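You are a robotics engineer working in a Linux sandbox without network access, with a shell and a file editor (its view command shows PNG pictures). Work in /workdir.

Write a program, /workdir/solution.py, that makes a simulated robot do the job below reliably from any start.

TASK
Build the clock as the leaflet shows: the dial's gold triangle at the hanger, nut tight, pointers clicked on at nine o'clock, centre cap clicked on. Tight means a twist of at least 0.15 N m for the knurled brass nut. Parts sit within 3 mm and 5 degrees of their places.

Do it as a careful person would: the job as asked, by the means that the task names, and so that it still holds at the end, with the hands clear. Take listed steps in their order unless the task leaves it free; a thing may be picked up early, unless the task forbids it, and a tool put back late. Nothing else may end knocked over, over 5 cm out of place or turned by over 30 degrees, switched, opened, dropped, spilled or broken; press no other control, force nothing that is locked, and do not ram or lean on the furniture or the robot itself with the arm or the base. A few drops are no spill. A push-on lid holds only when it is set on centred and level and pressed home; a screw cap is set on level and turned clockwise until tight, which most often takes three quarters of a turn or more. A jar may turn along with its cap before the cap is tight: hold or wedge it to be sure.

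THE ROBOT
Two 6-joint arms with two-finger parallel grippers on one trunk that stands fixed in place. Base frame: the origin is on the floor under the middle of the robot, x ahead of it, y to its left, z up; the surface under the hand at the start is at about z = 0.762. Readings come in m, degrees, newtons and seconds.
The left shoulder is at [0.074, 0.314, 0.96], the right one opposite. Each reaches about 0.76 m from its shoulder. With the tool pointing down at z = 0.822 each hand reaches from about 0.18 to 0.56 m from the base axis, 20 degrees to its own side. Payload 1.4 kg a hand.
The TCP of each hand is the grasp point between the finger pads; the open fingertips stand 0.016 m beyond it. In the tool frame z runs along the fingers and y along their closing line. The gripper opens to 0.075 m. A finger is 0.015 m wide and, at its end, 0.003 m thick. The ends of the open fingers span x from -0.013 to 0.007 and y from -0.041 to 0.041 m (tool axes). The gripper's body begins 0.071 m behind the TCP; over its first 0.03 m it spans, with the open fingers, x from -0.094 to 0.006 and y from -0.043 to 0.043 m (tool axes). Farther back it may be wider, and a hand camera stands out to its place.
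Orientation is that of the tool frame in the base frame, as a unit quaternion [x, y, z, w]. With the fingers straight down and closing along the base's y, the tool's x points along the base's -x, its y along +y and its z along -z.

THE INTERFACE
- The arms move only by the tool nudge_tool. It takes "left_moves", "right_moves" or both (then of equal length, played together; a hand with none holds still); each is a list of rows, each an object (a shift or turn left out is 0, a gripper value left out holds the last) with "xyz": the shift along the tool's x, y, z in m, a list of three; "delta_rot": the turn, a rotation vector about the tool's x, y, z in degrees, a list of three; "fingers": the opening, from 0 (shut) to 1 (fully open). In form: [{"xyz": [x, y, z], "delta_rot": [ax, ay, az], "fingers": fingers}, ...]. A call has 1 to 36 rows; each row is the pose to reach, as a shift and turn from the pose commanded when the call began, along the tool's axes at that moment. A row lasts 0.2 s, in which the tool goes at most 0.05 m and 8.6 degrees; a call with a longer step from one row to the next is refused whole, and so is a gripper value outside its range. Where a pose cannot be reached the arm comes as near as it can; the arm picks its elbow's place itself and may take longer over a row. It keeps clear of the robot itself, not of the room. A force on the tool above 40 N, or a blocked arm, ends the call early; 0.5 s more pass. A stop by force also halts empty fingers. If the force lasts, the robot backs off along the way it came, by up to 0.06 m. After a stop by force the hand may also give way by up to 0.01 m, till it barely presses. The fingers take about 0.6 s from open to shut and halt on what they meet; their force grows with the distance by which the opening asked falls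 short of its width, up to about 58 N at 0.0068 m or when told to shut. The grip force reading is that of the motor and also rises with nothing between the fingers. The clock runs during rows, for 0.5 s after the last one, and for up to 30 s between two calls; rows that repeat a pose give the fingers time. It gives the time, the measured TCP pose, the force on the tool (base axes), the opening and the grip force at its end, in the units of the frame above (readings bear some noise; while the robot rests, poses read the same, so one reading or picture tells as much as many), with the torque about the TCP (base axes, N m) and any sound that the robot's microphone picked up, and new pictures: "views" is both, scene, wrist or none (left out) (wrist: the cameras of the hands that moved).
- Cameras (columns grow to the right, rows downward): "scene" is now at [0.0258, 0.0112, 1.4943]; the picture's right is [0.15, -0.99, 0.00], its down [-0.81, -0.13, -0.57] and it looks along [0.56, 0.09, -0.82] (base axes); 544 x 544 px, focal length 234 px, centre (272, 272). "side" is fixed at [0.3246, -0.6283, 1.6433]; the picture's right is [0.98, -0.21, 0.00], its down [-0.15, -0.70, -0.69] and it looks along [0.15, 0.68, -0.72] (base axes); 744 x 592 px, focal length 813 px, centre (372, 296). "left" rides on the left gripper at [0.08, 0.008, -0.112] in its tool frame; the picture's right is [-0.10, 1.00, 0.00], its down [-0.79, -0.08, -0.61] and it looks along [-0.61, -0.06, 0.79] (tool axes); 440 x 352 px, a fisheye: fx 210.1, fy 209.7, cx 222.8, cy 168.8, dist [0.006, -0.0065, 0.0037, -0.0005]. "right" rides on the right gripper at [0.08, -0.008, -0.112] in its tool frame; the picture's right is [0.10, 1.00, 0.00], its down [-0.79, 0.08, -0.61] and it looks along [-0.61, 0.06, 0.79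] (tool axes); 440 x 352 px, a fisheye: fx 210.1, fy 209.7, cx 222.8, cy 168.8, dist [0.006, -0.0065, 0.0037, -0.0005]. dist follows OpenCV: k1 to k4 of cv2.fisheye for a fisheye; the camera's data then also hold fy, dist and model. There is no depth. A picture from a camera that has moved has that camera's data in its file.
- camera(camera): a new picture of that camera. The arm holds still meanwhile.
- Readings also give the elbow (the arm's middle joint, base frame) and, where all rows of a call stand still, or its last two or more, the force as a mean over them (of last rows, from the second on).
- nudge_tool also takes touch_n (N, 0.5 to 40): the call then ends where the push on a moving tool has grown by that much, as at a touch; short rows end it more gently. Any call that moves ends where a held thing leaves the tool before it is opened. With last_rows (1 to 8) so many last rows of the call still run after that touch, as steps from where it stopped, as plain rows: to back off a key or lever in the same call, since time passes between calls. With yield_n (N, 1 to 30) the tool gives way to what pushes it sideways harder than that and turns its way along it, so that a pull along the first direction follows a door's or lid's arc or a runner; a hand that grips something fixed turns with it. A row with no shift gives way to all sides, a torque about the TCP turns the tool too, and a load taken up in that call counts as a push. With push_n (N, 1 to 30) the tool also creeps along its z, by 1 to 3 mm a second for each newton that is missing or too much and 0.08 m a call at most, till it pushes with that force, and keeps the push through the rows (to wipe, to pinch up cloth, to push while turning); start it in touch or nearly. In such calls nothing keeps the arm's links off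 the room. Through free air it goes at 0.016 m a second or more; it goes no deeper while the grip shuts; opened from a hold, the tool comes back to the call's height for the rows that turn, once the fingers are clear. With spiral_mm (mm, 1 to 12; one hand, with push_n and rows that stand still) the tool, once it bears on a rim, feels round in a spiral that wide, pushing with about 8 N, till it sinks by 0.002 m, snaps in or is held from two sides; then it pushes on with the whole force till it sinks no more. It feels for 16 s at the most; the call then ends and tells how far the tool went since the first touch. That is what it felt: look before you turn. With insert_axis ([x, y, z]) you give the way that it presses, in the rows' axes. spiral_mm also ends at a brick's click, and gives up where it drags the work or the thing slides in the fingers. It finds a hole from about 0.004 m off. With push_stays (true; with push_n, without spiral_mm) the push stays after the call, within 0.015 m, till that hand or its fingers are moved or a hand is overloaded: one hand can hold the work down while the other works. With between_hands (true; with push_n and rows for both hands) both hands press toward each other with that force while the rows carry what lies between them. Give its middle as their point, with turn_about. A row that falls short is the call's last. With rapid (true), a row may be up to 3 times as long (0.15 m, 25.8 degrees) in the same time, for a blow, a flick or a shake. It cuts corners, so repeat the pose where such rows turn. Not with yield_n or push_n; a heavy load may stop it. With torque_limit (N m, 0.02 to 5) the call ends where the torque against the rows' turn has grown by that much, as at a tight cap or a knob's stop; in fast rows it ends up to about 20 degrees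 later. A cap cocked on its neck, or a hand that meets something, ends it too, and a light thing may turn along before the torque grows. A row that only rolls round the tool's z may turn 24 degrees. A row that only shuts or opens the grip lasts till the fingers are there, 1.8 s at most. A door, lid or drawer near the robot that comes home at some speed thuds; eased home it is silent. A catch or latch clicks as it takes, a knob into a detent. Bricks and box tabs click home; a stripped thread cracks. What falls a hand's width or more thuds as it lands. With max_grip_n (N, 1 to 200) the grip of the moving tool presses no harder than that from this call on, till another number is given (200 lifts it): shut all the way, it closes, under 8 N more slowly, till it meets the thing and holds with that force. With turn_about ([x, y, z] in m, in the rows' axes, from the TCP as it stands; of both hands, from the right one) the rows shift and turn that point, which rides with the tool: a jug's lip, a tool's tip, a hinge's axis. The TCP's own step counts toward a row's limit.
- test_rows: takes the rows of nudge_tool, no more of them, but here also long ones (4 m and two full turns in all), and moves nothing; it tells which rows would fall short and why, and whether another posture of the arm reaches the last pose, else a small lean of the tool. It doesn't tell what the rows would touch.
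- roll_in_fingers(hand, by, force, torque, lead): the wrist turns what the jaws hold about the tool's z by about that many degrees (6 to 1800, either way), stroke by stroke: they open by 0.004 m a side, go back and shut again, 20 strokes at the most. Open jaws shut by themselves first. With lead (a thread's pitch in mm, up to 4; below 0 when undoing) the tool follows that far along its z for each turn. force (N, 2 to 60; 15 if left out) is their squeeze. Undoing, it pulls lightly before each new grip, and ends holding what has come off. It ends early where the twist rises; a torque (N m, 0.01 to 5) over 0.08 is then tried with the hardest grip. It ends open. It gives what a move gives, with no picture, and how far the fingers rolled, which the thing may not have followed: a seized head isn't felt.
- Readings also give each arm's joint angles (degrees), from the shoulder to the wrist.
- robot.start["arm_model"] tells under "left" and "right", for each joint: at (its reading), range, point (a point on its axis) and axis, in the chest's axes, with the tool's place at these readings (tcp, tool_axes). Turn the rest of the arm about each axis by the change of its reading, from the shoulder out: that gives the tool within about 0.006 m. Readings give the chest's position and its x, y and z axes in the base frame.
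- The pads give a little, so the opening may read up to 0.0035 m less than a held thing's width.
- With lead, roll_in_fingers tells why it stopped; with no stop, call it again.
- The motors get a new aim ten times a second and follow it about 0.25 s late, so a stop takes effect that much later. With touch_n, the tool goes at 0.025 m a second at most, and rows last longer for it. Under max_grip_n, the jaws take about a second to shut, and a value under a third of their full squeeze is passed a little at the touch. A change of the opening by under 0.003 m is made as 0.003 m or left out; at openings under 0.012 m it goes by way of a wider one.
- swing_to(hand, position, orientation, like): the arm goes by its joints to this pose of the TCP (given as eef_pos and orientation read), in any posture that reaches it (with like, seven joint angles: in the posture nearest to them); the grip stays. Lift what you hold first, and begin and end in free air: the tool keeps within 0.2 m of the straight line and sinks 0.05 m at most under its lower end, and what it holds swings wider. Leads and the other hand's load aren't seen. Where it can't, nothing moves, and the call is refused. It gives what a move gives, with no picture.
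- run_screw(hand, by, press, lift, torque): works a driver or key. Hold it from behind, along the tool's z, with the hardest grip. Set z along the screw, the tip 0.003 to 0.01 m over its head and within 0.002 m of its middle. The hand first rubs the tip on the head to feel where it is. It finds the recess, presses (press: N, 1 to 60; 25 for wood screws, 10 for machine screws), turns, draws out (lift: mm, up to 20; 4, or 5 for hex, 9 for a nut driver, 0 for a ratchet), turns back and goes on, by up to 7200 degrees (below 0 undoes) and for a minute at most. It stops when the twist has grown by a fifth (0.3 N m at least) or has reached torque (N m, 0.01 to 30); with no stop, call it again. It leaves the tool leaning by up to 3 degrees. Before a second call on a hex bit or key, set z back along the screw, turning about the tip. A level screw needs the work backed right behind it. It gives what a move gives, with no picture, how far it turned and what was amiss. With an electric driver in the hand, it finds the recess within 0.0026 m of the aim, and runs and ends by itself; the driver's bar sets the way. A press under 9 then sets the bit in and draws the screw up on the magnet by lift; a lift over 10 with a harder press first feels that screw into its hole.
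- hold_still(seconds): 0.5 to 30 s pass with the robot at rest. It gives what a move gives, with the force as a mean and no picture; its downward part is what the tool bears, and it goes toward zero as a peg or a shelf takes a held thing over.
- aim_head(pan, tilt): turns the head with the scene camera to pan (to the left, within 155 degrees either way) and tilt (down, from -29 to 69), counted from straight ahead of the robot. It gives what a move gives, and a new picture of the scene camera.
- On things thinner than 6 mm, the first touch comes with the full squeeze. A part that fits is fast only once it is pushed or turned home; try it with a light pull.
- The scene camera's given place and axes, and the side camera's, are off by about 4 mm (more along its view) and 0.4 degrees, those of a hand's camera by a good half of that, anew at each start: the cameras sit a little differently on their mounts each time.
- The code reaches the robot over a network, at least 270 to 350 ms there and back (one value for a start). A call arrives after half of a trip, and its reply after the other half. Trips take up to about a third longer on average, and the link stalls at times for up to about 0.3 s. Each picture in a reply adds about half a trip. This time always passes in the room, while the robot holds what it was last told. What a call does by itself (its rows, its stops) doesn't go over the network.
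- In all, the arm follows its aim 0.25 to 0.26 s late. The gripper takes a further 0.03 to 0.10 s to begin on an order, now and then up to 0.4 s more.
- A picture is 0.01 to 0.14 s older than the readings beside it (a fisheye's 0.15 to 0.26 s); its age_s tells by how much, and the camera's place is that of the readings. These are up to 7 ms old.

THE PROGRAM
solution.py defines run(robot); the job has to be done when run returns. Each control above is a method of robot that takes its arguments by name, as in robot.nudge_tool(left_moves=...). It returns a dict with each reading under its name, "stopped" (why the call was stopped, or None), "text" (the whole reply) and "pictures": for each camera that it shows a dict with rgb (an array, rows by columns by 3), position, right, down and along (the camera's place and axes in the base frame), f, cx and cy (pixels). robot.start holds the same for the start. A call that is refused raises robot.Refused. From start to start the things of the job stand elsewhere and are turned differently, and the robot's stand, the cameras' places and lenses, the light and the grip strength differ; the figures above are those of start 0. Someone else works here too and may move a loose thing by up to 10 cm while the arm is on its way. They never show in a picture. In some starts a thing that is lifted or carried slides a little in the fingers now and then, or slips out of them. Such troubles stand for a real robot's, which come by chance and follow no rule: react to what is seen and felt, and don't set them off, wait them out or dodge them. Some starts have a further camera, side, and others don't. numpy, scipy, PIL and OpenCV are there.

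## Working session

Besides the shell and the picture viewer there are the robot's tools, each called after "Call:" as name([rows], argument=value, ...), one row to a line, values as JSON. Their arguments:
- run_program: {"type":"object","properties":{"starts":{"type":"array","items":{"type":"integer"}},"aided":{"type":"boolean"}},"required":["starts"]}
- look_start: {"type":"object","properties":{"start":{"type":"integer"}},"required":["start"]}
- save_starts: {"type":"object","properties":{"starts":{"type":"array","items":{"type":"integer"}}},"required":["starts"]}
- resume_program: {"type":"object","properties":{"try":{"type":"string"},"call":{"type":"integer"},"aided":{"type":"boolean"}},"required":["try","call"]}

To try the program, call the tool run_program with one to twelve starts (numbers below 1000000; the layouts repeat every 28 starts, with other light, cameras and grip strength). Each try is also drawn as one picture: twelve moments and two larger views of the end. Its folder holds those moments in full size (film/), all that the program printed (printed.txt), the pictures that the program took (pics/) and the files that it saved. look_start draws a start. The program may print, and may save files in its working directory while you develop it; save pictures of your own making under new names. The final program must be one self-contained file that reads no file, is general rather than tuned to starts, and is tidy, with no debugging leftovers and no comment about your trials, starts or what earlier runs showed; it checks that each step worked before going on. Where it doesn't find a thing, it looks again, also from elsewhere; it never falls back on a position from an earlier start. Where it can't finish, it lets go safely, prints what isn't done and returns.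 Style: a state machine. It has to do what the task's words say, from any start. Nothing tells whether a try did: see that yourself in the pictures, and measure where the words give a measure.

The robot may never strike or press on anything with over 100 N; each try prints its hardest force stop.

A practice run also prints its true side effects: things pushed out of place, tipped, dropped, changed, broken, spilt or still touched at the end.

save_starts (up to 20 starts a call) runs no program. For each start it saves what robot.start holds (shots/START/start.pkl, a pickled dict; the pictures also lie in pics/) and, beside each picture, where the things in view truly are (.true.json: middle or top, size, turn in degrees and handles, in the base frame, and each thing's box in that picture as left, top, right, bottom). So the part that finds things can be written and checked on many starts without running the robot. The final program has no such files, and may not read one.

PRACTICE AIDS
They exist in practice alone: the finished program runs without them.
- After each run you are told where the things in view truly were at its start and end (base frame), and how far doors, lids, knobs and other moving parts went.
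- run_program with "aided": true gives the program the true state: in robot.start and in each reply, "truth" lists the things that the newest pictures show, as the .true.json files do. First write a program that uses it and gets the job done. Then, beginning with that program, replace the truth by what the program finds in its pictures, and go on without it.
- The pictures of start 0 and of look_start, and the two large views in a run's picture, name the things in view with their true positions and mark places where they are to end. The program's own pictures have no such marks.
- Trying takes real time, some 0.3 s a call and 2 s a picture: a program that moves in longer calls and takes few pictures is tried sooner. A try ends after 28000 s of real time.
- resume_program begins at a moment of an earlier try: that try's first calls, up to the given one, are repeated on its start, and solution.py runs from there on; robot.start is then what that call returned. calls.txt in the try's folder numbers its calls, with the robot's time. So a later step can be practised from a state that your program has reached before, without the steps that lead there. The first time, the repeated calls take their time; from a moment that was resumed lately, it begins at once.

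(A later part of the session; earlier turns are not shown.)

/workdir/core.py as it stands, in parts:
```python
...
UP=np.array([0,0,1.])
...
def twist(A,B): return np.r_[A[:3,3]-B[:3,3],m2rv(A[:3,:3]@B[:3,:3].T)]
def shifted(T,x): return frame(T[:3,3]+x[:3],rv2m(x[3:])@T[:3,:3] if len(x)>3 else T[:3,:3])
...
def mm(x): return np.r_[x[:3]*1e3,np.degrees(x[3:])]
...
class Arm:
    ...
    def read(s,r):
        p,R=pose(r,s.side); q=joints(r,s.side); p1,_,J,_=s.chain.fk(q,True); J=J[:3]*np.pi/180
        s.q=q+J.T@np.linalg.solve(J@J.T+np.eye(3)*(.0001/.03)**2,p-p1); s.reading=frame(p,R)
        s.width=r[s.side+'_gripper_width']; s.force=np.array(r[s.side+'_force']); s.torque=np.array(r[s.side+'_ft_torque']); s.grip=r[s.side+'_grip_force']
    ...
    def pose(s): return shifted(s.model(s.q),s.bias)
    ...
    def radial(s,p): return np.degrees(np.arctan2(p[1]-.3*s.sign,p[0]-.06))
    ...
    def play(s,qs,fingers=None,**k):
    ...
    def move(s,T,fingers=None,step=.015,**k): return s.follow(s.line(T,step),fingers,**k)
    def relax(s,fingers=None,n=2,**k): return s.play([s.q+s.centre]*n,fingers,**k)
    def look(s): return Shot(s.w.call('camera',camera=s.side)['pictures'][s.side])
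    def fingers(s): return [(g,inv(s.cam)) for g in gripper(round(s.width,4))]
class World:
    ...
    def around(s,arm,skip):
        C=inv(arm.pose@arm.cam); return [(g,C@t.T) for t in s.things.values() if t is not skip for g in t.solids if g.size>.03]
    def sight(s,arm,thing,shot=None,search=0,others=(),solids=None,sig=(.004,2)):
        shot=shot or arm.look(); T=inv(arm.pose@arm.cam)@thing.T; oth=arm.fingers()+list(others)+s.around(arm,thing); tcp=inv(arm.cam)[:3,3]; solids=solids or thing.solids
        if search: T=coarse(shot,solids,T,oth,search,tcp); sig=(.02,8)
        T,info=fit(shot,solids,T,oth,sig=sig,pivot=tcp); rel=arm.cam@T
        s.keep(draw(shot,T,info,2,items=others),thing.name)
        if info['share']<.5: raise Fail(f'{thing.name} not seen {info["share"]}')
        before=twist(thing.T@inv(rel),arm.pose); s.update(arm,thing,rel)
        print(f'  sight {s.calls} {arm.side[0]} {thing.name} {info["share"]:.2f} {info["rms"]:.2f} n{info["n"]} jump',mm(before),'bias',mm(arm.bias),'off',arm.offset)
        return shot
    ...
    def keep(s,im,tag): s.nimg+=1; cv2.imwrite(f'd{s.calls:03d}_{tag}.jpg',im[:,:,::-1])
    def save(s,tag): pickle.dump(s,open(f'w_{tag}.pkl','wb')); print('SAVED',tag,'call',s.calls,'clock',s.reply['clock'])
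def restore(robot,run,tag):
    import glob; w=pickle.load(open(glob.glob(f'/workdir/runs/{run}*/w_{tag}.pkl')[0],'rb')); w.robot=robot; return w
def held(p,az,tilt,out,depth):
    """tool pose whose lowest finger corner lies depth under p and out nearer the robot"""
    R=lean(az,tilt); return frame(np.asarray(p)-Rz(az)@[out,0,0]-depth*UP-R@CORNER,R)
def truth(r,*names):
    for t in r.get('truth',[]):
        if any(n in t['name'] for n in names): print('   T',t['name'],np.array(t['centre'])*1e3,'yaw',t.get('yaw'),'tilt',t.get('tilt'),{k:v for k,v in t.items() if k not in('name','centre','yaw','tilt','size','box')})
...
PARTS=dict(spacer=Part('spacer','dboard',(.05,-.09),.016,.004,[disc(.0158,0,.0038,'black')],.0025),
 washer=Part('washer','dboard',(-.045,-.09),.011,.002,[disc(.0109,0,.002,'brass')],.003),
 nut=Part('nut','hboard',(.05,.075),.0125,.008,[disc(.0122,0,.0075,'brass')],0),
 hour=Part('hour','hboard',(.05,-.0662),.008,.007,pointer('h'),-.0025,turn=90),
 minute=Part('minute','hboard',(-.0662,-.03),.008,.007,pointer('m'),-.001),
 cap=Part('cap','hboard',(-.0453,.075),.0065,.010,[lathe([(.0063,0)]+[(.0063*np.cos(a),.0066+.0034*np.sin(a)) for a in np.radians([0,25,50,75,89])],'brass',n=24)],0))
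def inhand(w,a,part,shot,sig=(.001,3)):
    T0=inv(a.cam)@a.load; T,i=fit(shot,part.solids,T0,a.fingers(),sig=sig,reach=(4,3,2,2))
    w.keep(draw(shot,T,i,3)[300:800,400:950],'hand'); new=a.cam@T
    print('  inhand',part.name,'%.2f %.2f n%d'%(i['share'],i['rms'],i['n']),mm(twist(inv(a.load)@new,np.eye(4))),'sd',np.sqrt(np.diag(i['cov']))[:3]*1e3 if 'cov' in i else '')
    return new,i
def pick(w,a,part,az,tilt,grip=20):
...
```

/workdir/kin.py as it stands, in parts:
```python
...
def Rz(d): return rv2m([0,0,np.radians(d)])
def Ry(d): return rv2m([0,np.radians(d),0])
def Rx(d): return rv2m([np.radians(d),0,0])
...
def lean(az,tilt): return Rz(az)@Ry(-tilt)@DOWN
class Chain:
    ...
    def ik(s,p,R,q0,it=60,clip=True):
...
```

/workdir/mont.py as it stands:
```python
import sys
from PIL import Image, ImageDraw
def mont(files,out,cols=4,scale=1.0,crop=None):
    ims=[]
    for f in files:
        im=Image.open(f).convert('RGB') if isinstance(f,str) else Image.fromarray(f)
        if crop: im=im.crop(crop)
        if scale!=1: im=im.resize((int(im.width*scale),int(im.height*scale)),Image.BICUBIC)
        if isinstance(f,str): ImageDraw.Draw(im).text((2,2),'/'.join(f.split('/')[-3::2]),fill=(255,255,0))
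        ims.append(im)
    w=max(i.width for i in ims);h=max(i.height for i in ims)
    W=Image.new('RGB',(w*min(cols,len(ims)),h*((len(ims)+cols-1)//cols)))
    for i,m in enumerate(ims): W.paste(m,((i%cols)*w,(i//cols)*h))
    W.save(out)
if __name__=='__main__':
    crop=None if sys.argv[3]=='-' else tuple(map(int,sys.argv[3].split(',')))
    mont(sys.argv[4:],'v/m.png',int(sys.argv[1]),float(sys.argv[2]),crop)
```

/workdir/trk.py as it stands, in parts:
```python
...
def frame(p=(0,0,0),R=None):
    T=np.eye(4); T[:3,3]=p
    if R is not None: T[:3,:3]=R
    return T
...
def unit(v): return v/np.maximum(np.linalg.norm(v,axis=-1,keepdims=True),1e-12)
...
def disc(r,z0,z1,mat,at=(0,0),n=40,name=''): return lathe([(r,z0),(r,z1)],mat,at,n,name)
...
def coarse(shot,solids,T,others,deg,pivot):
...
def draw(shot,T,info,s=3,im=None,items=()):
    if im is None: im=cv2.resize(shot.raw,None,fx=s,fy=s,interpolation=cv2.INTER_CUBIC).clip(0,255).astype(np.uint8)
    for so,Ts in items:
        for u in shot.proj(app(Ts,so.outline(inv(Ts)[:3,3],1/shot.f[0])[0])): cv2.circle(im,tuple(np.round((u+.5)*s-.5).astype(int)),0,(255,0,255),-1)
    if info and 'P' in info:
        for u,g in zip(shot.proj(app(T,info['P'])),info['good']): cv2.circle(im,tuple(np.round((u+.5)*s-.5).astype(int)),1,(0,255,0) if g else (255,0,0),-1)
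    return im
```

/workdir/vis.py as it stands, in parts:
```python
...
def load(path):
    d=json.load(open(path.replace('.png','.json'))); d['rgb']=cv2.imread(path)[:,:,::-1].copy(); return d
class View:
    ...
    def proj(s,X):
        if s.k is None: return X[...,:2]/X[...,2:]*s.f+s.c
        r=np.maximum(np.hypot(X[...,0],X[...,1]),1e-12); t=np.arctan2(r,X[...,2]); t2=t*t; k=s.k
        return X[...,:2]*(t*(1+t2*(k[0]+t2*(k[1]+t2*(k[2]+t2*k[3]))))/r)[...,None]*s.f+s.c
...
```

```bash
cd /workdir; head -24 runs/010_start3/printed.txt | cut -c1-200; python3 mont.py 3 0.6 - $(ls runs/010_start3/d0*.jpg | sed -n '2,10p')
```

```text
   + 17 right hand out of reach, approached as far as the arm can row 12 (row 12: the arm would meet the other arm; short by 0.007 m and 1.0 degrees)
  sight 18 r holder 0.88 0.26 n182 jump [ 11.8 -17.1 -13.7  -4.3   4.4  -0.9] bias [ 1.9  0.8 -0.2 -0.3  0.4 -0. ] off [-2.   2.8 -3.5  6.3  0.8 -0.6]
  sight 20 l dboard 0.89 0.30 n239 jump [ 0.4  2.9 -2.1  0.3 -0.2  0.1] bias [ 0.1  0.9 -1.3  0.  -0.3 -0.1] off [ 2.6 -2.6  3.5 -4.9  4.2 -0.3]
  sight 22 l dboard 0.87 0.37 n270 jump [ 0.2  2.9 -0.1 -0.3 -0.   0.5] bias [ 0.2  2.4 -1.  -0.2 -0.2  0.2] off [ 2.5 -2.5  3.4 -4.9  4.1 -0.3]
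  sight 24 l dboard 0.88 0.32 n274 jump [-0.4 -1.  -0.4 -0.3  0.2 -0.3] bias [-0.1  1.  -1.  -0.4 -0.  -0. ] off [ 2.5 -2.4  3.3 -4.9  4.  -0.3]
pick err [-0.6 -1.2 -0.5]
closed 0.031 17.5 [-0.9  0.2  0.4]
  sight 26 l dboard 0.85 0.31 n263 jump [-0.5  0.2 -0.3  0.1  0.1  0.1] bias [-0.4  0.9 -1.  -0.3  0.   0. ] off [ 2.4 -2.3  3.2 -4.9  4.  -0.3]
load [-2.2 -1.1 -3.3]
  inhand spacer 0.77 0.33 n47 [ 0.3 -0.8 -0.5 -0.8  0.4 -0.2] sd [0.2 0.1 0.9]
lifted 0.031 17.6 [-0.4  0.3 -1.8]
  inhand spacer 1.00 0.18 n47 [ 0.9 -1.  -0.5 -0.1  1.8 -0.4] sd [0.1 0.1 0.9]
   T black rubber spacer [555. 248. 782.] yaw -98.0 tilt 1 {'foot_top_z': [0.779, 0.784]}
SAVED spacer call 28 clock 49.1
  sight 31 l holder 0.89 0.29 n260 jump [-0.8 -0.4  0.7  0.2 -0.1  0.1] bias [-0.8  0.3 -0.1 -0.1 -0.1  0.1] off [ 2.4 -2.3  3.2 -4.9  4.  -0.3]
  inhand spacer 1.00 0.17 n44 [ 0.4 -0.  -0.3 -0.2  0.3 -0.1] sd [0.1 0.1 0.9]
at [ 2.4  3.7 66.3] [-2.1  3.  -1.9]
  sight 33 l holder 0.91 0.28 n265 jump [ 1.8  0.1 -0.3  0.4 -0.2  0.1] bias [ 0.7  0.2 -0.4  0.3 -0.3  0.1] off [ 2.4 -2.3  3.2 -4.9  4.  -0.4]
  inhand spacer 1.00 0.23 n44 [ 0.5 -0.  -0.4  0.   0.1 -0.2] sd [0.1 0.1 0.9]
at [ 7.3 -0.  58. ] [4.4 0.4 2.8]
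   + 35 left hand out of reach, approached as far as the arm can row 4 (row 4: the arm would meet the other arm; short by 0.003 m and 0.0 degrees)
  sight 36 l holder 0.91 0.29 n273 jump [ 0.2 -0.4  0.8 -0.1 -0.   0. ] bias [ 0.7 -0.2  0.3  0.1 -0.3  0.1] off [ 2.4 -2.3  3.1 -4.9  4.  -0.4]
  inhand spacer 1.00 0.22 n45 [ 0.5 -0.1 -0.3 -0.6 -0.3  0.1] sd [0.1 0.1 0.9]
at [ 7.1 -2.3 51.4] [2.  1.7 2.5]
```

View /workdir/v/m.png

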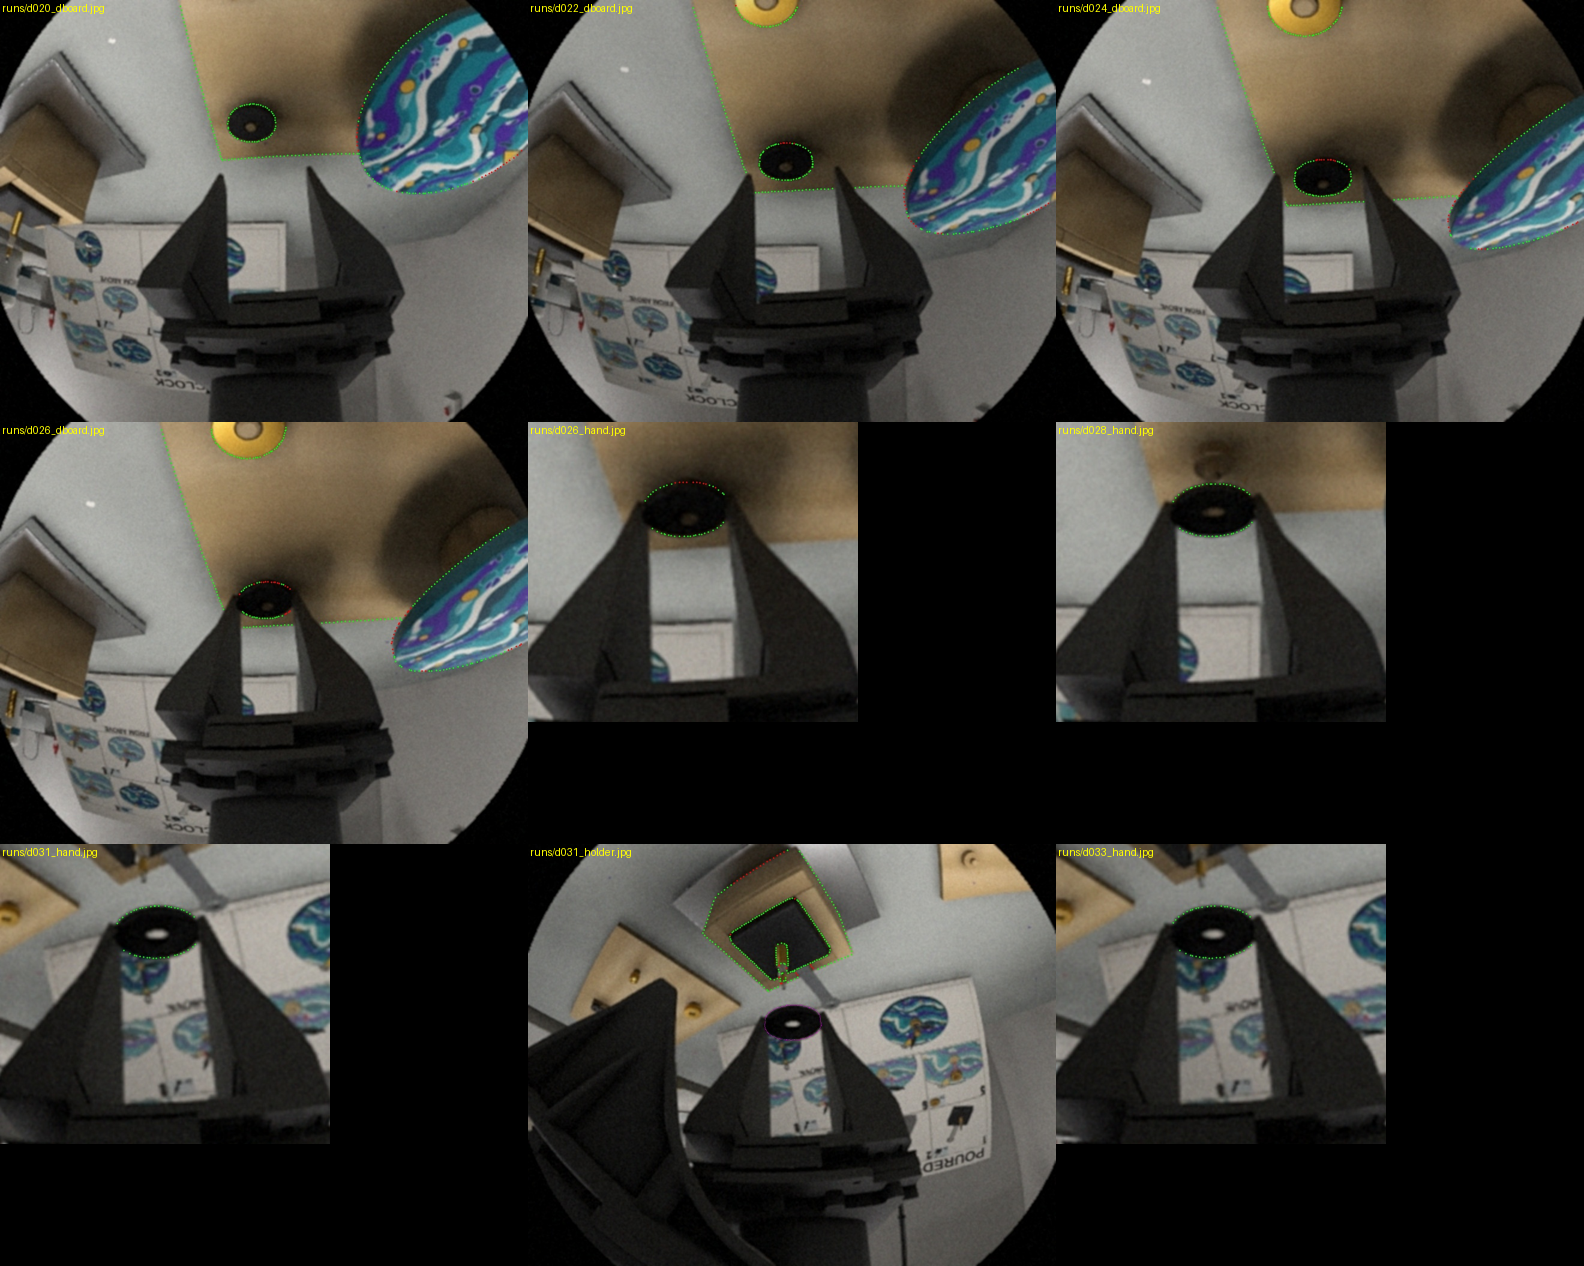

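```bash
cd /workdir
python3 - <<'EOF'
s=open('/workdir/core.py').read()
s=s.replace("""T,i=fit(shot,part.solids,T0,a.fingers(),sig=sig,reach=(4,3,2,2))""","""d=unit(T0[:3,3]); pr=np.diag(1/np.r_[[sig[0]]*3,[np.radians(sig[1])]*3]**2); pr[:3,:3]+=np.outer(d,d)/.0001**2
    T,i=fit(shot,part.solids,T0,a.fingers(),basis=pr,reach=(4,3,2,2))""")
s=s.replace("""        s.keep(draw(shot,T,info,2,items=others),thing.name)""","""        s.keep(draw(shot,T,info,2,items=others),thing.name)""")
s=s.replace("""jump',mm(before),'bias',mm(arm.bias),'off',arm.offset)""","""jump',mm(before),*(('bias',mm(arm.bias),'off',arm.offset) if s.verbose else ()))""")
s+='''
def thread(w,a,P,az,tilt,zs,solids=None):
    H=w.things['holder']
    def goal(z):
        R=lean(az,tilt); return frame(app(H.T,[0,0,z])-R@a.load[:3,3],R)
    def see():
        w.sight(a,H,others=[(s,inv(a.cam)@a.load) for s in P.solids],solids=solids); e=(inv(H.T)@a.pose@a.load)[:3,3]; print('at',e*1e3,a.force); return e
    if zs[0]>.06: a.move(shifted(a.pose,(goal(zs[0])[2,3]-a.pose[2,3])*UP),step=.025)
    for z in zs: a.move(goal(z),step=.025 if z>.06 else .005); see()
'''
open('/workdir/core.py','w').write(s)
EOF
cat > solution.py <<'EOF'
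import sys; sys.path.insert(0,'/workdir')
from core import *
def run(robot):
    w=restore(robot,'009','seen'); L,R=w.arms; w.verbose=False
    D=w.things['dboard']; H=w.things['holder']; S=H.T[:3,3]; P=PARTS['spacer']
    az=L.radial((D.T@P.home)[:3,3]); tilt=24
    pick(w,L,P,az,tilt); w.save('spacer')
    thread(w,L,P,L.radial(S),tilt,(.07,.05,.045,.036,.026,.016,.008,.003))
    L.relax(.045,n=4,views='both'); truth(w.reply,'spacer')
    L.move(shifted(L.pose,.06*UP),views='both'); truth(w.reply,'spacer')
    w.save('spacer_on')
EOF
```

```text
(no output)
```

Call:
resume_program(try="009_start3", call=16, aided=true)

```text
start 3: the program ran to its end; ended at 75 s after 31 calls; force stops 0; side effects: none; picture: runs/011_start3/film.png
truly, at the start (base frame, m): black rubber spacer middle [0.559, 0.249, 0.759], turned -98.0 degrees; poured clock dial middle [0.537, 0.383, 0.797], turned -28.0 degrees; brass washer middle [0.465, 0.262, 0.758], turned -98.0 degrees; knurled brass nut middle [0.588, -0.121, 0.761], turned -87.0 degrees; short hour pointer middle [0.595, -0.244, 0.76], turned -87.0 degrees; long minute pointer middle [0.506, -0.231, 0.76], turned -87.0 degrees; brass centre cap middle [0.494, -0.127, 0.762], turned -87.0 degrees; gold bottle lid middle [0.293, -0.601, 0.778], turned to 0.0 degrees (shut 0.0, open 150.0); gold bottle cap middle [0.293, -0.611, 0.778], turned 2.0 degrees; berry bottle lid middle [0.193, -0.605, 0.778], turned to 0.0 degrees (shut 0.0, open 150.0); berry bottle cap middle [0.194, -0.615, 0.778], turned 6.0 degrees; copper jar cap middle [0.14, -0.614, 0.787], turned 2.0 degrees; gold paint bottle middle [0.295, -0.655, 0.778], turned 2.0 degrees; berry paint bottle middle [0.199, -0.658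, 0.778], turned 6.0 degrees; violet bottle lid middle [0.089, -0.605, 0.778], turned to 0.0 degrees (shut 0.0, open 150.0); violet bottle cap middle [0.09, -0.615, 0.778], turned 4.0 degrees
truly, at the end (base frame, m): black rubber spacer middle [0.529, 0.061, 0.82], turned -120.0 degrees; poured clock dial middle [0.537, 0.383, 0.797], turned -28.0 degrees; brass washer middle [0.464, 0.262, 0.758], turned -98.0 degrees; knurled brass nut middle [0.588, -0.121, 0.761], turned -87.0 degrees; short hour pointer middle [0.595, -0.244, 0.76], turned -87.0 degrees; long minute pointer middle [0.506, -0.231, 0.76], turned -87.0 degrees; brass centre cap middle [0.494, -0.127, 0.762], turned -87.0 degrees; clock movement middle [0.565, 0.06, 0.831], turned -90.0 degrees; movement holder middle [0.53, 0.06, 0.775], turned -90.0 degrees; clock leaflet middle [0.809, 0.025, 0.873], turned -102.0 degrees; hands board middle [0.543, -0.199, 0.751], turned -87.0 degrees; dial board middle [0.521, 0.345, 0.771], turned -98.0 degrees; clean stir stick middle [0.577, -0.493, 0.839], turned -69.0 degrees; clean stir stick middle [0.604, -0.461, 0.839], turned 171.0 degrees; gold bottle lid middle [0.293, -0.601, 0.778], turned to 0.0 degrees (shut 0.0, open 150.0); stick pot middle [0.6, -0.485, 0.804], turned 0.0 degrees
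truly, parts that move: gold bottle lid turns from 0 (shut) to 150 (open) degrees: 0 at the start, 0 to 0 on the way, 0 at the end; berry bottle lid turns from 0 (shut) to 150 (open) degrees: 0 at the start, 0 to 0 on the way, 0 at the end; violet bottle lid turns from 0 (shut) to 150 (open) degrees: 0 at the start, 0 to 0 on the way, 0 at the end
  sight 18 l dboard 0.88 0.33 n237 jump [-0.6  2.1 -1.8  0.2  0.   0.2]
  sight 20 l dboard 0.89 0.34 n263 jump [ 0.5  3.3 -0.1 -0.2 -0.1  0.2]
  sight 22 l dboard 0.89 0.32 n267 jump [-0.1 -0.7 -0.2 -0.4  0.1 -0.3]
pick err [ 1.  -2.   0.5]
  sight 24 l dboard 0.88 0.32 n268 jump [-0.4  0.2 -0.5  0.1  0.2  0.2]
pick err [ 0.7 -0.3 -0.5]
closed 0.031 17.0 [-0.2  0.7  0.6]
  sight 26 l dboard 0.88 0.30 n262 jump [-0.2 -0.2  0.1  0.2 -0.1 -0.1]
load [-0.9 -0.5 -3.1]
  inhand spacer 0.82 0.33 n49 [-0.1 -0.1 -0.2 -1.7  0.4  0.1] sd [0.1 0.1 0.1]
lifted 0.031 17.0 [ 0.1  0.7 -2.4]
  inhand spacer 1.00 0.28 n47 [ 0.1 -0.5  0.1 -0.6  2.3  0.4] sd [0.1 0.1 0.1]
   T black rubber spacer [555. 249. 781.] yaw -98.0 tilt 2 {'foot_top_z': [0.779, 0.784]}
SAVED spacer call 28 clock 47.6
  sight 31 l holder 0.92 0.28 n255 jump [-0.9  0.   0.7  0.3 -0.2  0.2]
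at [-3.9 -2.8 69.4] [-4.5  1.9 -1.2]
  sight 33 l holder 0.95 0.29 n278 jump [ 0.1 -3.1  0.3 -0.  -0.1 -0.3]
at [-0.1 -4.8 49.5] [ 0.2 -0.4  0.9]
  sight 35 l holder 0.96 0.29 n272 jump [-0.  -0.1 -0.5  0.   0.3 -0.1]
at [-2.  -2.2 42.8] [ 2.8 -1.9  0.8]
  sight 37 l holder 0.96 0.29 n266 jump [ 0.1 -0.3 -0.3  0.2 -0.   0. ]
at [-0.2  0.5 33.5] [ 4.  -1.   0.3]
  sight 39 l holder 0.92 0.29 n266 jump [ 0.2  0.  -0.2  0.1 -0.1  0.1]
at [ 1.3  0.6 26.8] [ 3.4 -0.7  0.3]
  sight 41 l holder 0.94 0.32 n263 jump [ 0.  -0.   0.7 -0.1  0.1 -0. ]
at [ 1.1  0.7 19.7] [0.3 0.  3.3]
  sight 43 l holder 0.91 0.33 n275 jump [ 0.9  1.8  0.   0.1 -0.1  0.3]
at [-0.9  0.5  5.4] [-0.5 -0.2  0.5]
  sight 45 l holder 0.88 0.30 n277 jump [-0.1  0.2  0.3 -0.2  0.1 -0. ]
at [-1.   0.6  4.5] [-1.3 -0.1  2.4]
   T black rubber spacer [529.  61. 820.] yaw -120.0 tilt 0 {'foot_top_z': [0.818, 0.822]}
   T black rubber spacer [529.  61. 820.] yaw -120.0 tilt 0 {'foot_top_z': [0.818, 0.822]}
SAVED spacer_on call 47 clock 74.9
```

```bash
cd /workdir; cat > reach2.py <<'EOF'
from kin import *
import pickle,json
np.set_printoptions(precision=0,suppress=True,linewidth=170)
st=pickle.load(open('shots/0/start.pkl','rb')); C={h:Chain(st,h) for h in('left','right')}
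def rad(h,p): return np.degrees(np.arctan2(p[1]-(0.3 if h=='left' else -0.3),p[0]-0.06))
def scan(h,c,roll,tag):
    out=[]
    for az in range(-130,131,10):
        R=lean(az,90)@Rz(roll); p=np.array(c)-R[:,2]*.065; d=az-rad(h,p)
        q,e=C[h].ik(p,R,[-rad(h,p),60,90,-60,90+np.clip(d,-80,80),roll],it=40,clip=False)
        m=np.minimum(q-C[h].rng[:,0],C[h].rng[:,1]-q)
        out.append('%4d'%m.min()+str(m.argmin()+1) if e<1e-4 else '    -')
    print('%-22s'%(tag+' %d'%roll),''.join(out))
print(' '*22,''.join('%5d'%a for a in range(-130,131,10)))
for roll in(90,-90):
    for c in ([.547,.461,.797],[.537,.383,.797],[.516,.384,.797],[.55,.275,.797]): scan('left',c,roll,'dial %.3f %.2f'%(c[0],c[1]))
    for y in(.16,.06,-.04):
        for z in (.825,.87): scan('left',[.53,y,z],roll,'shaft %.2f %.2f'%(y,z))
    for y in(.16,.06,-.04): scan('right',[.53,y,.825],roll,'R shaft %.2f'%y)
print(lean(0,90)@Rz(90))
EOF
python3 reach2.py
```

```text
                        -130 -120 -110 -100  -90  -80  -70  -60  -50  -40  -30  -20  -10    0   10   20   30   40   50   60   70   80   90  100  110  120  130
dial 0.547 0.46 90         -    -    -    -    -    -    -    --1516-1526 -124 -204 -264 -304 -314 -284 -234 -164  -84   04-1526-1526-1516    -    -    -    -
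dial 0.537 0.38 90         -    -    -    -    -    -    --1516-1526 -174 -254 -324 -374 -394 -364 -314 -244 -154  -64-1526-1526-1516    -    -    -    -    -
dial 0.516 0.38 90         -    -    -    -    -    -    --1516-1516 -214 -294 -374 -434 -454 -424 -374 -294 -204 -114-1526-1526-1516    -    -    -    -    -
dial 0.550 0.28 90         -    -    -    -    -    --1516-1526 -184 -264 -324 -364 -374 -334 -284 -204 -114  -34-1526-1516-1516    -    -    -    -    -    -
shaft 0.16 0.82 90         -    -    -    --1516-1516-1526 -184 -254 -314 -344 -334 -294 -224 -144  -64-1526-1526-1516    -    -    -    -    -    -    -    -
shaft 0.16 0.87 90         -    -    -    --1516-1516-1526 -124 -194 -244 -274 -264 -224 -154  -84   04-1526-1526-1516    -    -    -    -    -    -    -    -
shaft 0.06 0.82 90         -    -    --1516-1526-1526 -114 -174 -224 -244 -234 -204 -144  -64   14-1526-1526-1516-1516    -    -    -    -    -    -    -    -
shaft 0.06 0.87 90         -    -    --1516-1526-1526  -54 -114 -154 -174 -174 -134  -84  -14   64-1526-1526-1516    -    -    -    -    -    -    -    -    -
shaft -0.04 0.82 90        -    --1516-1526-1526   04  -54 -104 -124 -124  -94  -44   24  104-1526-1526-1526    -    -    -    -    -    -    -    -    -    -
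shaft -0.04 0.87 90        -    --1516-1526-1526   54   04  -44  -64  -64  -34   14   74  144-1526-1526-1526    -    -    -    -    -    -    -    -    -    -
R shaft 0.16 90            -    -    -    -    -    -    -    -    -    -  -75   35  155  164  104   64   44   44   64  114  184  264  225    -    -    -    -
R shaft 0.06 90            -    -    -    -    -    -    -    - -225 -125  -25   85   44  -14  -64  -94  -94  -74  -34   24   94  184  125-1865    -    -    -
R shaft -0.04 90           -    -    -    -    -    - -345 -265 -165  -65   34  -44 -114 -174 -214 -224 -204 -154  -94  -14   64  105   15-1765    -    -    -
dial 0.547 0.46 -90        -    -    -    -    -    -    -    -  -65   25-1516-1516-1516-1516-1516-1516-1516-1516-1516-1516  -94  -14 -115    -    -    -    -
dial 0.537 0.38 -90        -    -    -    -    -    -    -  -95   05-1516-1516-1516-1516-1516-1516-1516-1516-1516-1516 -164  -84 -115    -    -    -    -    -
dial 0.516 0.38 -90        -    -    -    -    -    -    - -105  -25-1516-1516-1516-1516-1516-1516-1516-1516-1516-1516 -214 -124 -125    -    -    -    -    -
dial 0.550 0.28 -90        -    -    -    -    -    -  -65   25-1516-1516-1516-1516-1516-1516-1516-1516-1516-1516 -134  -44 -135    -    -    -    -    -    -
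shaft 0.16 0.82 -90        -    -    -    - -125  -35   55-1516-1516-1516-1516-1516-1516-1516-1516-1516 -154  -74  -75    -    -    -    -    -    -    -    -
shaft 0.16 0.87 -90        -    -    -    - -125  -35   55-1516-1516-1516-1516-1516-1516-1516-1516-1516  -94  -24  -75-1244    -    -    -    -    -    -    -
shaft 0.06 0.82 -90        -    -    -  -95  -15   85-1516-1516-1516-1516-1516-1516-1516-1516-1516  -84   04  -55    -    -    -    -    -    -    -    -    -
shaft 0.06 0.87 -90        -    -    -  -95  -15   85-1516-1516-1516-1516-1516-1516-1516-1516-1516  -24   44  -55    -    -    -    -    -    -    -    -    -
shaft -0.04 0.82 -90       -    -    -   05   95-1516-1516-1516-1516-1516-1516-1516-1516-1516   14   94  -15 -115    -    -    -    -    -    -    -    -    -
shaft -0.04 0.87 -90       -    -    -   05   95-1516-1516-1516-1516-1516-1516-1516-1516-1516   64  105  -15 -115    -    -    -    -    -    -    -    -    -
R shaft 0.16 -90           -    -    -    -    -    -    -    -    -    -    -    -    -  235  254  174  114   64   44   44   64  104  174-1975-1865    -    -
R shaft 0.06 -90           -    -    -    -    -    -    -    -    -    -  -25   75  175  134   64   04  -54  -94  -94  -84  -44   14   84-1865-1765-1665    -
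R shaft -0.04 -90          -    -    -    -    -    -    -    - -145  -65   35  134   44  -34 -104 -164 -214 -224 -204 -164 -104  -34   15-1755-1655-1555-1475
[[-0.  0.  1.]
 [ 1.  0.  0.]
 [-0.  1. -0.]]
```

```bash
cd /workdir; cat > reach2.py <<'EOF'
from kin import *
import pickle,json
np.set_printoptions(precision=0,suppress=True,linewidth=170)
st=pickle.load(open('shots/0/start.pkl','rb')); C={h:Chain(st,h) for h in('left','right')}
def rad(h,p): return np.degrees(np.arctan2(p[1]-(0.3 if h=='left' else -0.3),p[0]-0.06))
AZ=range(-130,121,10)
def scan(h,c,roll,tag,dip=0):
    out=[]
    for az in AZ:
        R=lean(az,90)@Rx(0)@Rz(roll); R=Rz(az)@Ry(dip)@Rz(-az)@R; p=np.array(c)-R[:,2]*.065; w=p-R[:,2]*.166+R[:,0]*-.044; d=az-rad(h,w)
        q,e=C[h].ik(p,R,[-rad(h,w),60,90,-60,90+np.clip(d,-80,80),-roll],it=40,clip=False); q[5]=(q[5]+180)%360-180
        m=np.minimum(q-C[h].rng[:,0],C[h].rng[:,1]-q)
        out.append('%4d'%m.min()+'abcdef'[m.argmin()] if e<1e-4 else '    -')
    print('%-22s'%(tag+' %d'%roll),''.join(out))
print(' '*21,''.join('%5d'%a for a in AZ))
for dip in (0,10):
  for roll in(90,-90):
    for c in ([.547,.461,.797],[.537,.383,.797],[.516,.384,.797],[.55,.275,.797]): scan('left',c,roll,'dial %.3f %.2f'%(c[0],c[1]),dip)
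    for y in(.16,.06,-.04): scan('left',[.53,y,.83],roll,'shaft %.2f'%(y),dip)
EOF
python3 reach2.py
```

```text
                       -130 -120 -110 -100  -90  -80  -70  -60  -50  -40  -30  -20  -10    0   10   20   30   40   50   60   70   80   90  100  110  120
dial 0.547 0.46 90         -    -    -    -    - -35e -26e -17e  -7e  -4d -12d -20d -26d -30d -31d -28d -23d -16d  -8d   0d   8d   0e  -9e -17e    -    -
dial 0.537 0.38 90         -    -    - -45e -37e -29e -20e -10e  -8d -17d -25d -32d -37d -39d -36d -31d -24d -15d  -6d   1d   0e  -9e -17e -25e    -    -
dial 0.516 0.38 90         -    -    - -47e -39e -31e -22e -12e -11d -20d -29d -37d -43d -45d -42d -37d -29d -20d -11d  -2d  -1e -10e -18e -26e    -    -
dial 0.550 0.28 90         -    - -43e -35e -26e -17e  -7e  -9d -18d -26d -32d -36d -37d -33d -28d -20d -11d  -3d   5d  -2e -11e -19e    -    -    -    -
shaft 0.16 90           -48e -40e -32e -23e -14e  -3e  -9d -17d -25d -31d -33d -33d -28d -21d -14d  -5d   2d   2e  -6e -14e -22e    -    -    -    -    -
shaft 0.06 90           -38e -30e -21e -11e   0e  -2d -10d -17d -21d -24d -23d -19d -13d  -6d   1d   9d   4e  -4e -13e    -    -    -    -    -    -    -
shaft -0.04 90             - -19e -10e   0e   7d   0d  -5d  -9d -11d -11d  -8d  -3d   3d  10d  18e   8e  -1e    -    -    -    -    -    -    -    -    -
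dial 0.547 0.46 -90        -    -    -    -    -    -    - -15e  -6e   2e   5d  -3d -11d -19d -25d -30d -31d -29d -24d -17d  -9d  -1d -11e -20e -29e -38e
dial 0.537 0.38 -90        -    -    -    -    - -25e -17e  -9e   0e   1d  -7d -15d -24d -31d -37d -39d -37d -32d -25d -16d  -8d -11e -20e -29e -38e -46e
dial 0.516 0.38 -90        -    -    -    -    - -26e -19e -10e  -2e  -1d -10d -19d -28d -36d -42d -45d -43d -38d -30d -21d -12d -12e -21e -30e -38e -46e
dial 0.550 0.28 -90        -    -    -    - -23e -15e  -6e   2e   0d  -8d -16d -25d -31d -36d -37d -34d -29d -21d -13d  -4d -13e -23e -31e -40e    -    -
shaft 0.16 -90             -    - -28e -20e -12e  -3e   5e   0d  -8d -16d -24d -30d -33d -33d -29d -23d -15d  -7d  -7e -17e -26e -34e -43e    -    -    -
shaft 0.06 -90             -    - -18e  -9e  -1e   8e   6d  -1d  -9d -16d -21d -24d -23d -20d -14d  -7d   0d  -5e -15e -24e -33e    -    -    -    -    -
shaft -0.04 -90            -    -    -   0e   9e  17d   9d   1d  -4d  -9d -11d -11d  -9d  -4d   1d   9d  -1e -11e -21e    -    -    -    -    -    -    -
dial 0.547 0.46 90         -    -    -    -    - -36e -28e    - -35f -30f   0f   6d  -5d -11d -13d -11d  -4d   4d  16d  21e  13e   8e    -    -    -    -
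dial 0.537 0.38 90         -    -    - -46e -38e -30e -28d -21f -48f  -5f   4d -10d -18d -21d -19d -12d  -2d  10d  21e  12e   8e    -    - -27e    -    -
dial 0.516 0.38 90         -    - -55e -47e -40e -32e -24e -15f -61f -10f   2d -14d -23d -27d -25d -17d  -7d   6d  21e  12e   8e -11d    - -27e    -    -
dial 0.550 0.28 90         -    - -44e -36e -28e -19d -34f -30f   0f   0d -11d -18d -19d -16d  -8d   1d  15d  19e  11e   8e    -    -    -    -    -    -
shaft 0.16 90           -48e -41e -33e -25e -12f -55f -15f   6f   1d  -8d -12d -12d  -7d   0d  11d  25e  16e   9e   7d    -    -    -    -    -    -    -
shaft 0.06 90           -39e -31e    - -19f -52f  -7f   8f   7d   0d  -4d  -3d   0d   7d  17d  27e  17e  10e    -    -    -    -    -    -    -    -    -
shaft -0.04 90             -    -    - -44f  -5f   9f  17f  10d   6d   6d  10d  16d  24d  31e  21e  12e    -    -    -    -    -    -    -    -    -    -
dial 0.547 0.46 -90        -    -    -    -    -    -    -    -    -   9e  15e  25e  12d   0d  -7d -12d -13d -10d  -1d   9f  -6f -49f -21f    - -31e -39e
dial 0.537 0.38 -90        -    -    -    -    - -27e    -    -   8e  13e  22e   9d  -2d -12d -19d -21d -18d  -9d   5d  -6f -50f -20f -29d -31e -39e -46e
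dial 0.516 0.38 -90        -    -    -    -    - -28e    -    -   8e  11e  20e   7d  -6d -17d -24d -27d -24d -15d   0d  -8f -55f -17f -23e -31e -39e -47e
dial 0.550 0.28 -90        -    -    -    -    -    -   5d   9e  15e  22d   6d  -4d -13d -18d -19d -14d  -5d   7f -13f -58f -13f -24e -33e -40e -48e    -
shaft 0.16 -90             -    -    -    -    -   8e  11e  19e  21d   7d  -2d  -9d -13d -11d  -5d   6d   1f -28f -36f -19d -27e -35e -43e -51e    -    -
shaft 0.06 -90             -    -    -    -   8e  12e  21e  25d  13d   4d  -1d  -4d  -3d   2d  12d   3f -21f -45f    - -26e -34e    -    -    -    -    -
shaft -0.04 -90            -    -    -    -  13e  22e  33e  22d  14d   9d   6d   7d  11d  16f   7f  -9f -55f    -    -    -    -    -    -    -    -    -
```

```bash
cd /workdir
cat >> core.py <<'EOF'
def edgewise(c,az,dip,inside=.010):
    R=Rz(az)@Ry(dip)@lean(0,90)@Rz(-90); return frame(np.asarray(c)-Rz(az)@[.075,0,0]+R[:,2]*inside,R)
DIAL=[disc(.075,-.003,.003,'teal',n=90)]
def rectify(shot,T,res=.0005,R=.085):
    g=np.arange(-R,R,res); P=np.stack(np.broadcast_arrays(-g[:,None],-g[None,:],.003),-1); return shot.at(shot.proj(app(T,P)))
def see_dial(w,a,guess,shot=None,others=(),search=0,sig=(.01,6)):
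    shot=shot or a.look(); C=a.pose@a.cam; T=inv(C)@guess
    oth=a.fingers()+w.around(a,w.things['dboard'])+[(s,inv(C)@X) for s,X in others]
    if search: T=coarse(shot,DIAL,T,oth,search,T[:3,3])
    T,i=fit(shot,DIAL,T,oth,sig=sig); w.keep(draw(shot,T,i,2),'dial'); w.keep(rectify(shot,T).clip(0,255).astype(np.uint8),'flat')
    X=C@T; Y=inv(w.things['holder'].T)@X; print('  dial',w.calls,'%.2f %.2f'%(i['share'],i['rms']),'at',Y[:3,3]*1e3,'normal',np.degrees(Y[:2,2])); return X
EOF
cat > solution.py <<'EOF'
import sys; sys.path.insert(0,'/workdir')
from core import *
def run(robot):
    w=restore(robot,'011','spacer_on'); L,R=w.arms; w.verbose=False
    D=w.things['dboard']; H=w.things['holder']; S=H.T[:3,3]
    c=lambda:app(D.T,[.01,.04,.049])
    L.move(held(c()+.09*UP,L.radial(c()),30,0,0),step=.03,fingers=.075); sh=w.sight(L,D,search=3); see_dial(w,L,frame(c()),sh)
    R.move(frame(S+.12*UP-Rz(R.radial(S))@[.06,0,0],lean(R.radial(S),45)),step=.03); w.sight(R,H,search=8)
    az,dip=-26,10
    back=lambda d,up:shifted(edgewise(c(),az,dip),Rz(az)@[-d,0,up])
    L.move(back(.03,.08),step=.03,fingers=.032); print(L.q); w.sight(L,D,search=3)
    L.move(back(.04,.01),step=.02); print(L.q); w.sight(L,D)
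    L.move(back(.02,.003)); w.sight(L,D)
    L.move(back(0,.002),step=.006); w.sight(L,D); print('err',mm(twist(L.pose,back(0,.002))))
    w.save('predial')
    p0=L.pose
    for k,(f,up) in enumerate(((.022,.003),(.014,.006),(0,.008))):
        L.move(shifted(p0,up*UP),fingers=f,max_grip_n=40,learn=False); L.play([L.command]*4,f,views='both'); print(L.width,L.grip,L.force); truth(w.reply,'clock dial')
    L.move(shifted(L.pose,.03*UP),step=.006,views='both'); print(L.width,L.grip,L.force,mm(twist(L.pose,p0))); truth(w.reply,'clock dial')
    L.move(shifted(L.pose,.06*UP),step=.015,views='both'); print(L.width,L.grip,L.force,mm(twist(L.pose,p0))); truth(w.reply,'clock dial')
    w.save('dial')
EOF
```

```text
(no output)
```

Call:
resume_program(try="011_start3", call=47, aided=true)

```text
start 3: the program ran to its end; ended at 113 s after 20 calls; force stops 0; side effects: ck dial is still touched; picture: runs/012_start3/film.png
truly, at the start (base frame, m): black rubber spacer middle [0.559, 0.249, 0.759], turned -98.0 degrees; poured clock dial middle [0.537, 0.383, 0.797], turned -28.0 degrees; brass washer middle [0.465, 0.262, 0.758], turned -98.0 degrees; knurled brass nut middle [0.588, -0.121, 0.761], turned -87.0 degrees; short hour pointer middle [0.595, -0.244, 0.76], turned -87.0 degrees; long minute pointer middle [0.506, -0.231, 0.76], turned -87.0 degrees; brass centre cap middle [0.494, -0.127, 0.762], turned -87.0 degrees; gold bottle lid middle [0.293, -0.601, 0.778], turned to 0.0 degrees (shut 0.0, open 150.0); gold bottle cap middle [0.293, -0.611, 0.778], turned 2.0 degrees; berry bottle lid middle [0.193, -0.605, 0.778], turned to 0.0 degrees (shut 0.0, open 150.0); berry bottle cap middle [0.194, -0.615, 0.778], turned 6.0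 degrees; copper jar cap middle [0.14, -0.614, 0.787], turned 2.0 degrees; gold paint bottle middle [0.295, -0.655, 0.778], turned 2.0 degrees; berry paint bottle middle [0.199, -0.658, 0.778], turned 6.0 degrees; violet bottle lid middle [0.089, -0.605, 0.778], turned to 0.0 degrees (shut 0.0, open 150.0); violet bottle cap middle [0.09, -0.615, 0.778], turned 4.0 degrees
truly, at the end (base frame, m): black rubber spacer middle [0.529, 0.061, 0.82], turned -120.0 degrees; poured clock dial middle [0.535, 0.381, 0.886], turned -28.0 degrees; brass washer middle [0.464, 0.261, 0.758], turned -98.0 degrees; knurled brass nut middle [0.588, -0.121, 0.761], turned -87.0 degrees; short hour pointer middle [0.595, -0.244, 0.76], turned -87.0 degrees; long minute pointer middle [0.506, -0.231, 0.76], turned -87.0 degrees; brass centre cap middle [0.494, -0.127, 0.762], turned -87.0 degrees; clock movement middle [0.565, 0.06, 0.831], turned -90.0 degrees; movement holder middle [0.53, 0.06, 0.775], turned -90.0 degrees; dial board middle [0.521, 0.344, 0.771], turned -98.0 degrees; hands board middle [0.543, -0.199, 0.751], turned -87.0 degrees; clock leaflet middle [0.809, 0.025, 0.873], turned -102.0 degrees
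truly, parts that move: gold bottle lid turns from 0 (shut) to 150 (open) degrees: 0 at the start, 0 to 0 on the way, 0 at the end; berry bottle lid turns from 0 (shut) to 150 (open) degrees: 0 at the start, 0 to 0 on the way, 0 at the end; violet bottle lid turns from 0 (shut) to 150 (open) degrees: 0 at the start, 0 to 0 on the way, 0 at the end
  sight 49 l dboard 0.70 0.38 n190 jump [-5.9 -1.9  1.4  0.2 -0.6  0.1]
  dial 49 0.77 0.32 at [  6.6 323.1 -21.6] normal [ 0.1 -0.1]
  sight 51 r holder 0.87 0.23 n194 jump [ 15.9 -13.7 -16.4  -4.1   4.6  -2.1]
[-41.5  42.3 127.5 -50.3  23.   69.3]
  sight 53 l dboard 0.76 0.43 n204 jump [-2.3  5.9 -5.  -0.9 -1.5 -0.1]
[-41.9  53.5 125.6 -58.6  23.8  67.1]
  sight 55 l dboard 0.68 0.41 n213 jump [ 0.2 -1.7 -2.2 -0.5  0.1 -0. ]
  sight 57 l dboard 0.68 0.39 n213 jump [ 0.4  2.8 -0.1  0.   0.   0.3]
  sight 59 l dboard 0.64 0.38 n224 jump [-1.1 -3.7  1.2  0.5 -0.1  0.8]
err [ 0.6 -1.2  3.3  0.9 -0.8  0.6]
SAVED predial call 59 clock 96.0
0.0226 0.1 [ 1.4  1.  -2.4]
   T poured clock dial [537. 383. 798.] yaw -27.0 tilt 1 {'foot_top_z': [0.793, 0.803]}
0.0155 0.0 [ 1.4  0.3 -1.6]
   T poured clock dial [537. 383. 799.] yaw -28.0 tilt 5 {'foot_top_z': [0.789, 0.81]}
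0.0056 35.1 [ 1.2  0.8 -1.8]
   T poured clock dial [537. 382. 803.] yaw -28.0 tilt 11 {'foot_top_z': [0.785, 0.821]}
0.0056 35.2 [ 0.5  2.2 -2.6] [-1.5 -3.  36.1 -0.8  0.9 -0.2]
   T poured clock dial [536. 381. 827.] yaw -28.0 tilt 12 {'foot_top_z': [0.807, 0.847]}
0.0056 34.7 [ 0.9  1.1 -1.8] [-1.7 -4.2 96.7 -1.   1.1 -0.2]
   T poured clock dial [535. 381. 886.] yaw -28.0 tilt 12 {'foot_top_z': [0.866, 0.907]}
SAVED dial call 67 clock 112.5
```

```bash
cd /workdir; ls runs/012_start3 runs/012_start3/pics | tr '\n' ' '; cd runs/012_start3; python3 - <<'EOF'
import sys; sys.path.insert(0,'/workdir')
from mont import mont
import cv2,glob
fs=['d049_dial.jpg','d049_flat.jpg','d051_holder.jpg','d055_dboard.jpg','d059_dboard.jpg',sorted(glob.glob('pics/*left.png'))[-1]]
mont([cv2.resize(cv2.imread(f)[:,:,::-1],(600,600 if 'flat' in f else 480))[:600] for f in fs],'/workdir/v/m.png',3)
EOF
```

```text
runs/012_start3: calls.txt d049_dboard.jpg d049_dial.jpg d049_flat.jpg d051_holder.jpg d053_dboard.jpg d055_dboard.jpg d057_dboard.jpg d059_dboard.jpg film film.png pics printed.txt solution.py w_dial.pkl w_predial.pkl  runs/012_start3/pics: 060_left.json 060_left.png 060_scene.json 060_scene.png 062_left.json 062_left.png 065_right.json 065_right.png 068_left.json 068_left.png 070_left.json 070_left.png 072_left.json 072_left.png 075_left.json 075_left.png 077_left.json 077_left.png 077_scene.json 077_scene.png 079_left.json 079_left.png 079_scene.json 079_scene.png 081_left.json 081_left.png 081_scene.json 081_scene.png 082_left.json 082_left.png 082_scene.json 082_scene.png 083_left.json 083_left.png 083_scene.json 083_scene.png 
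```

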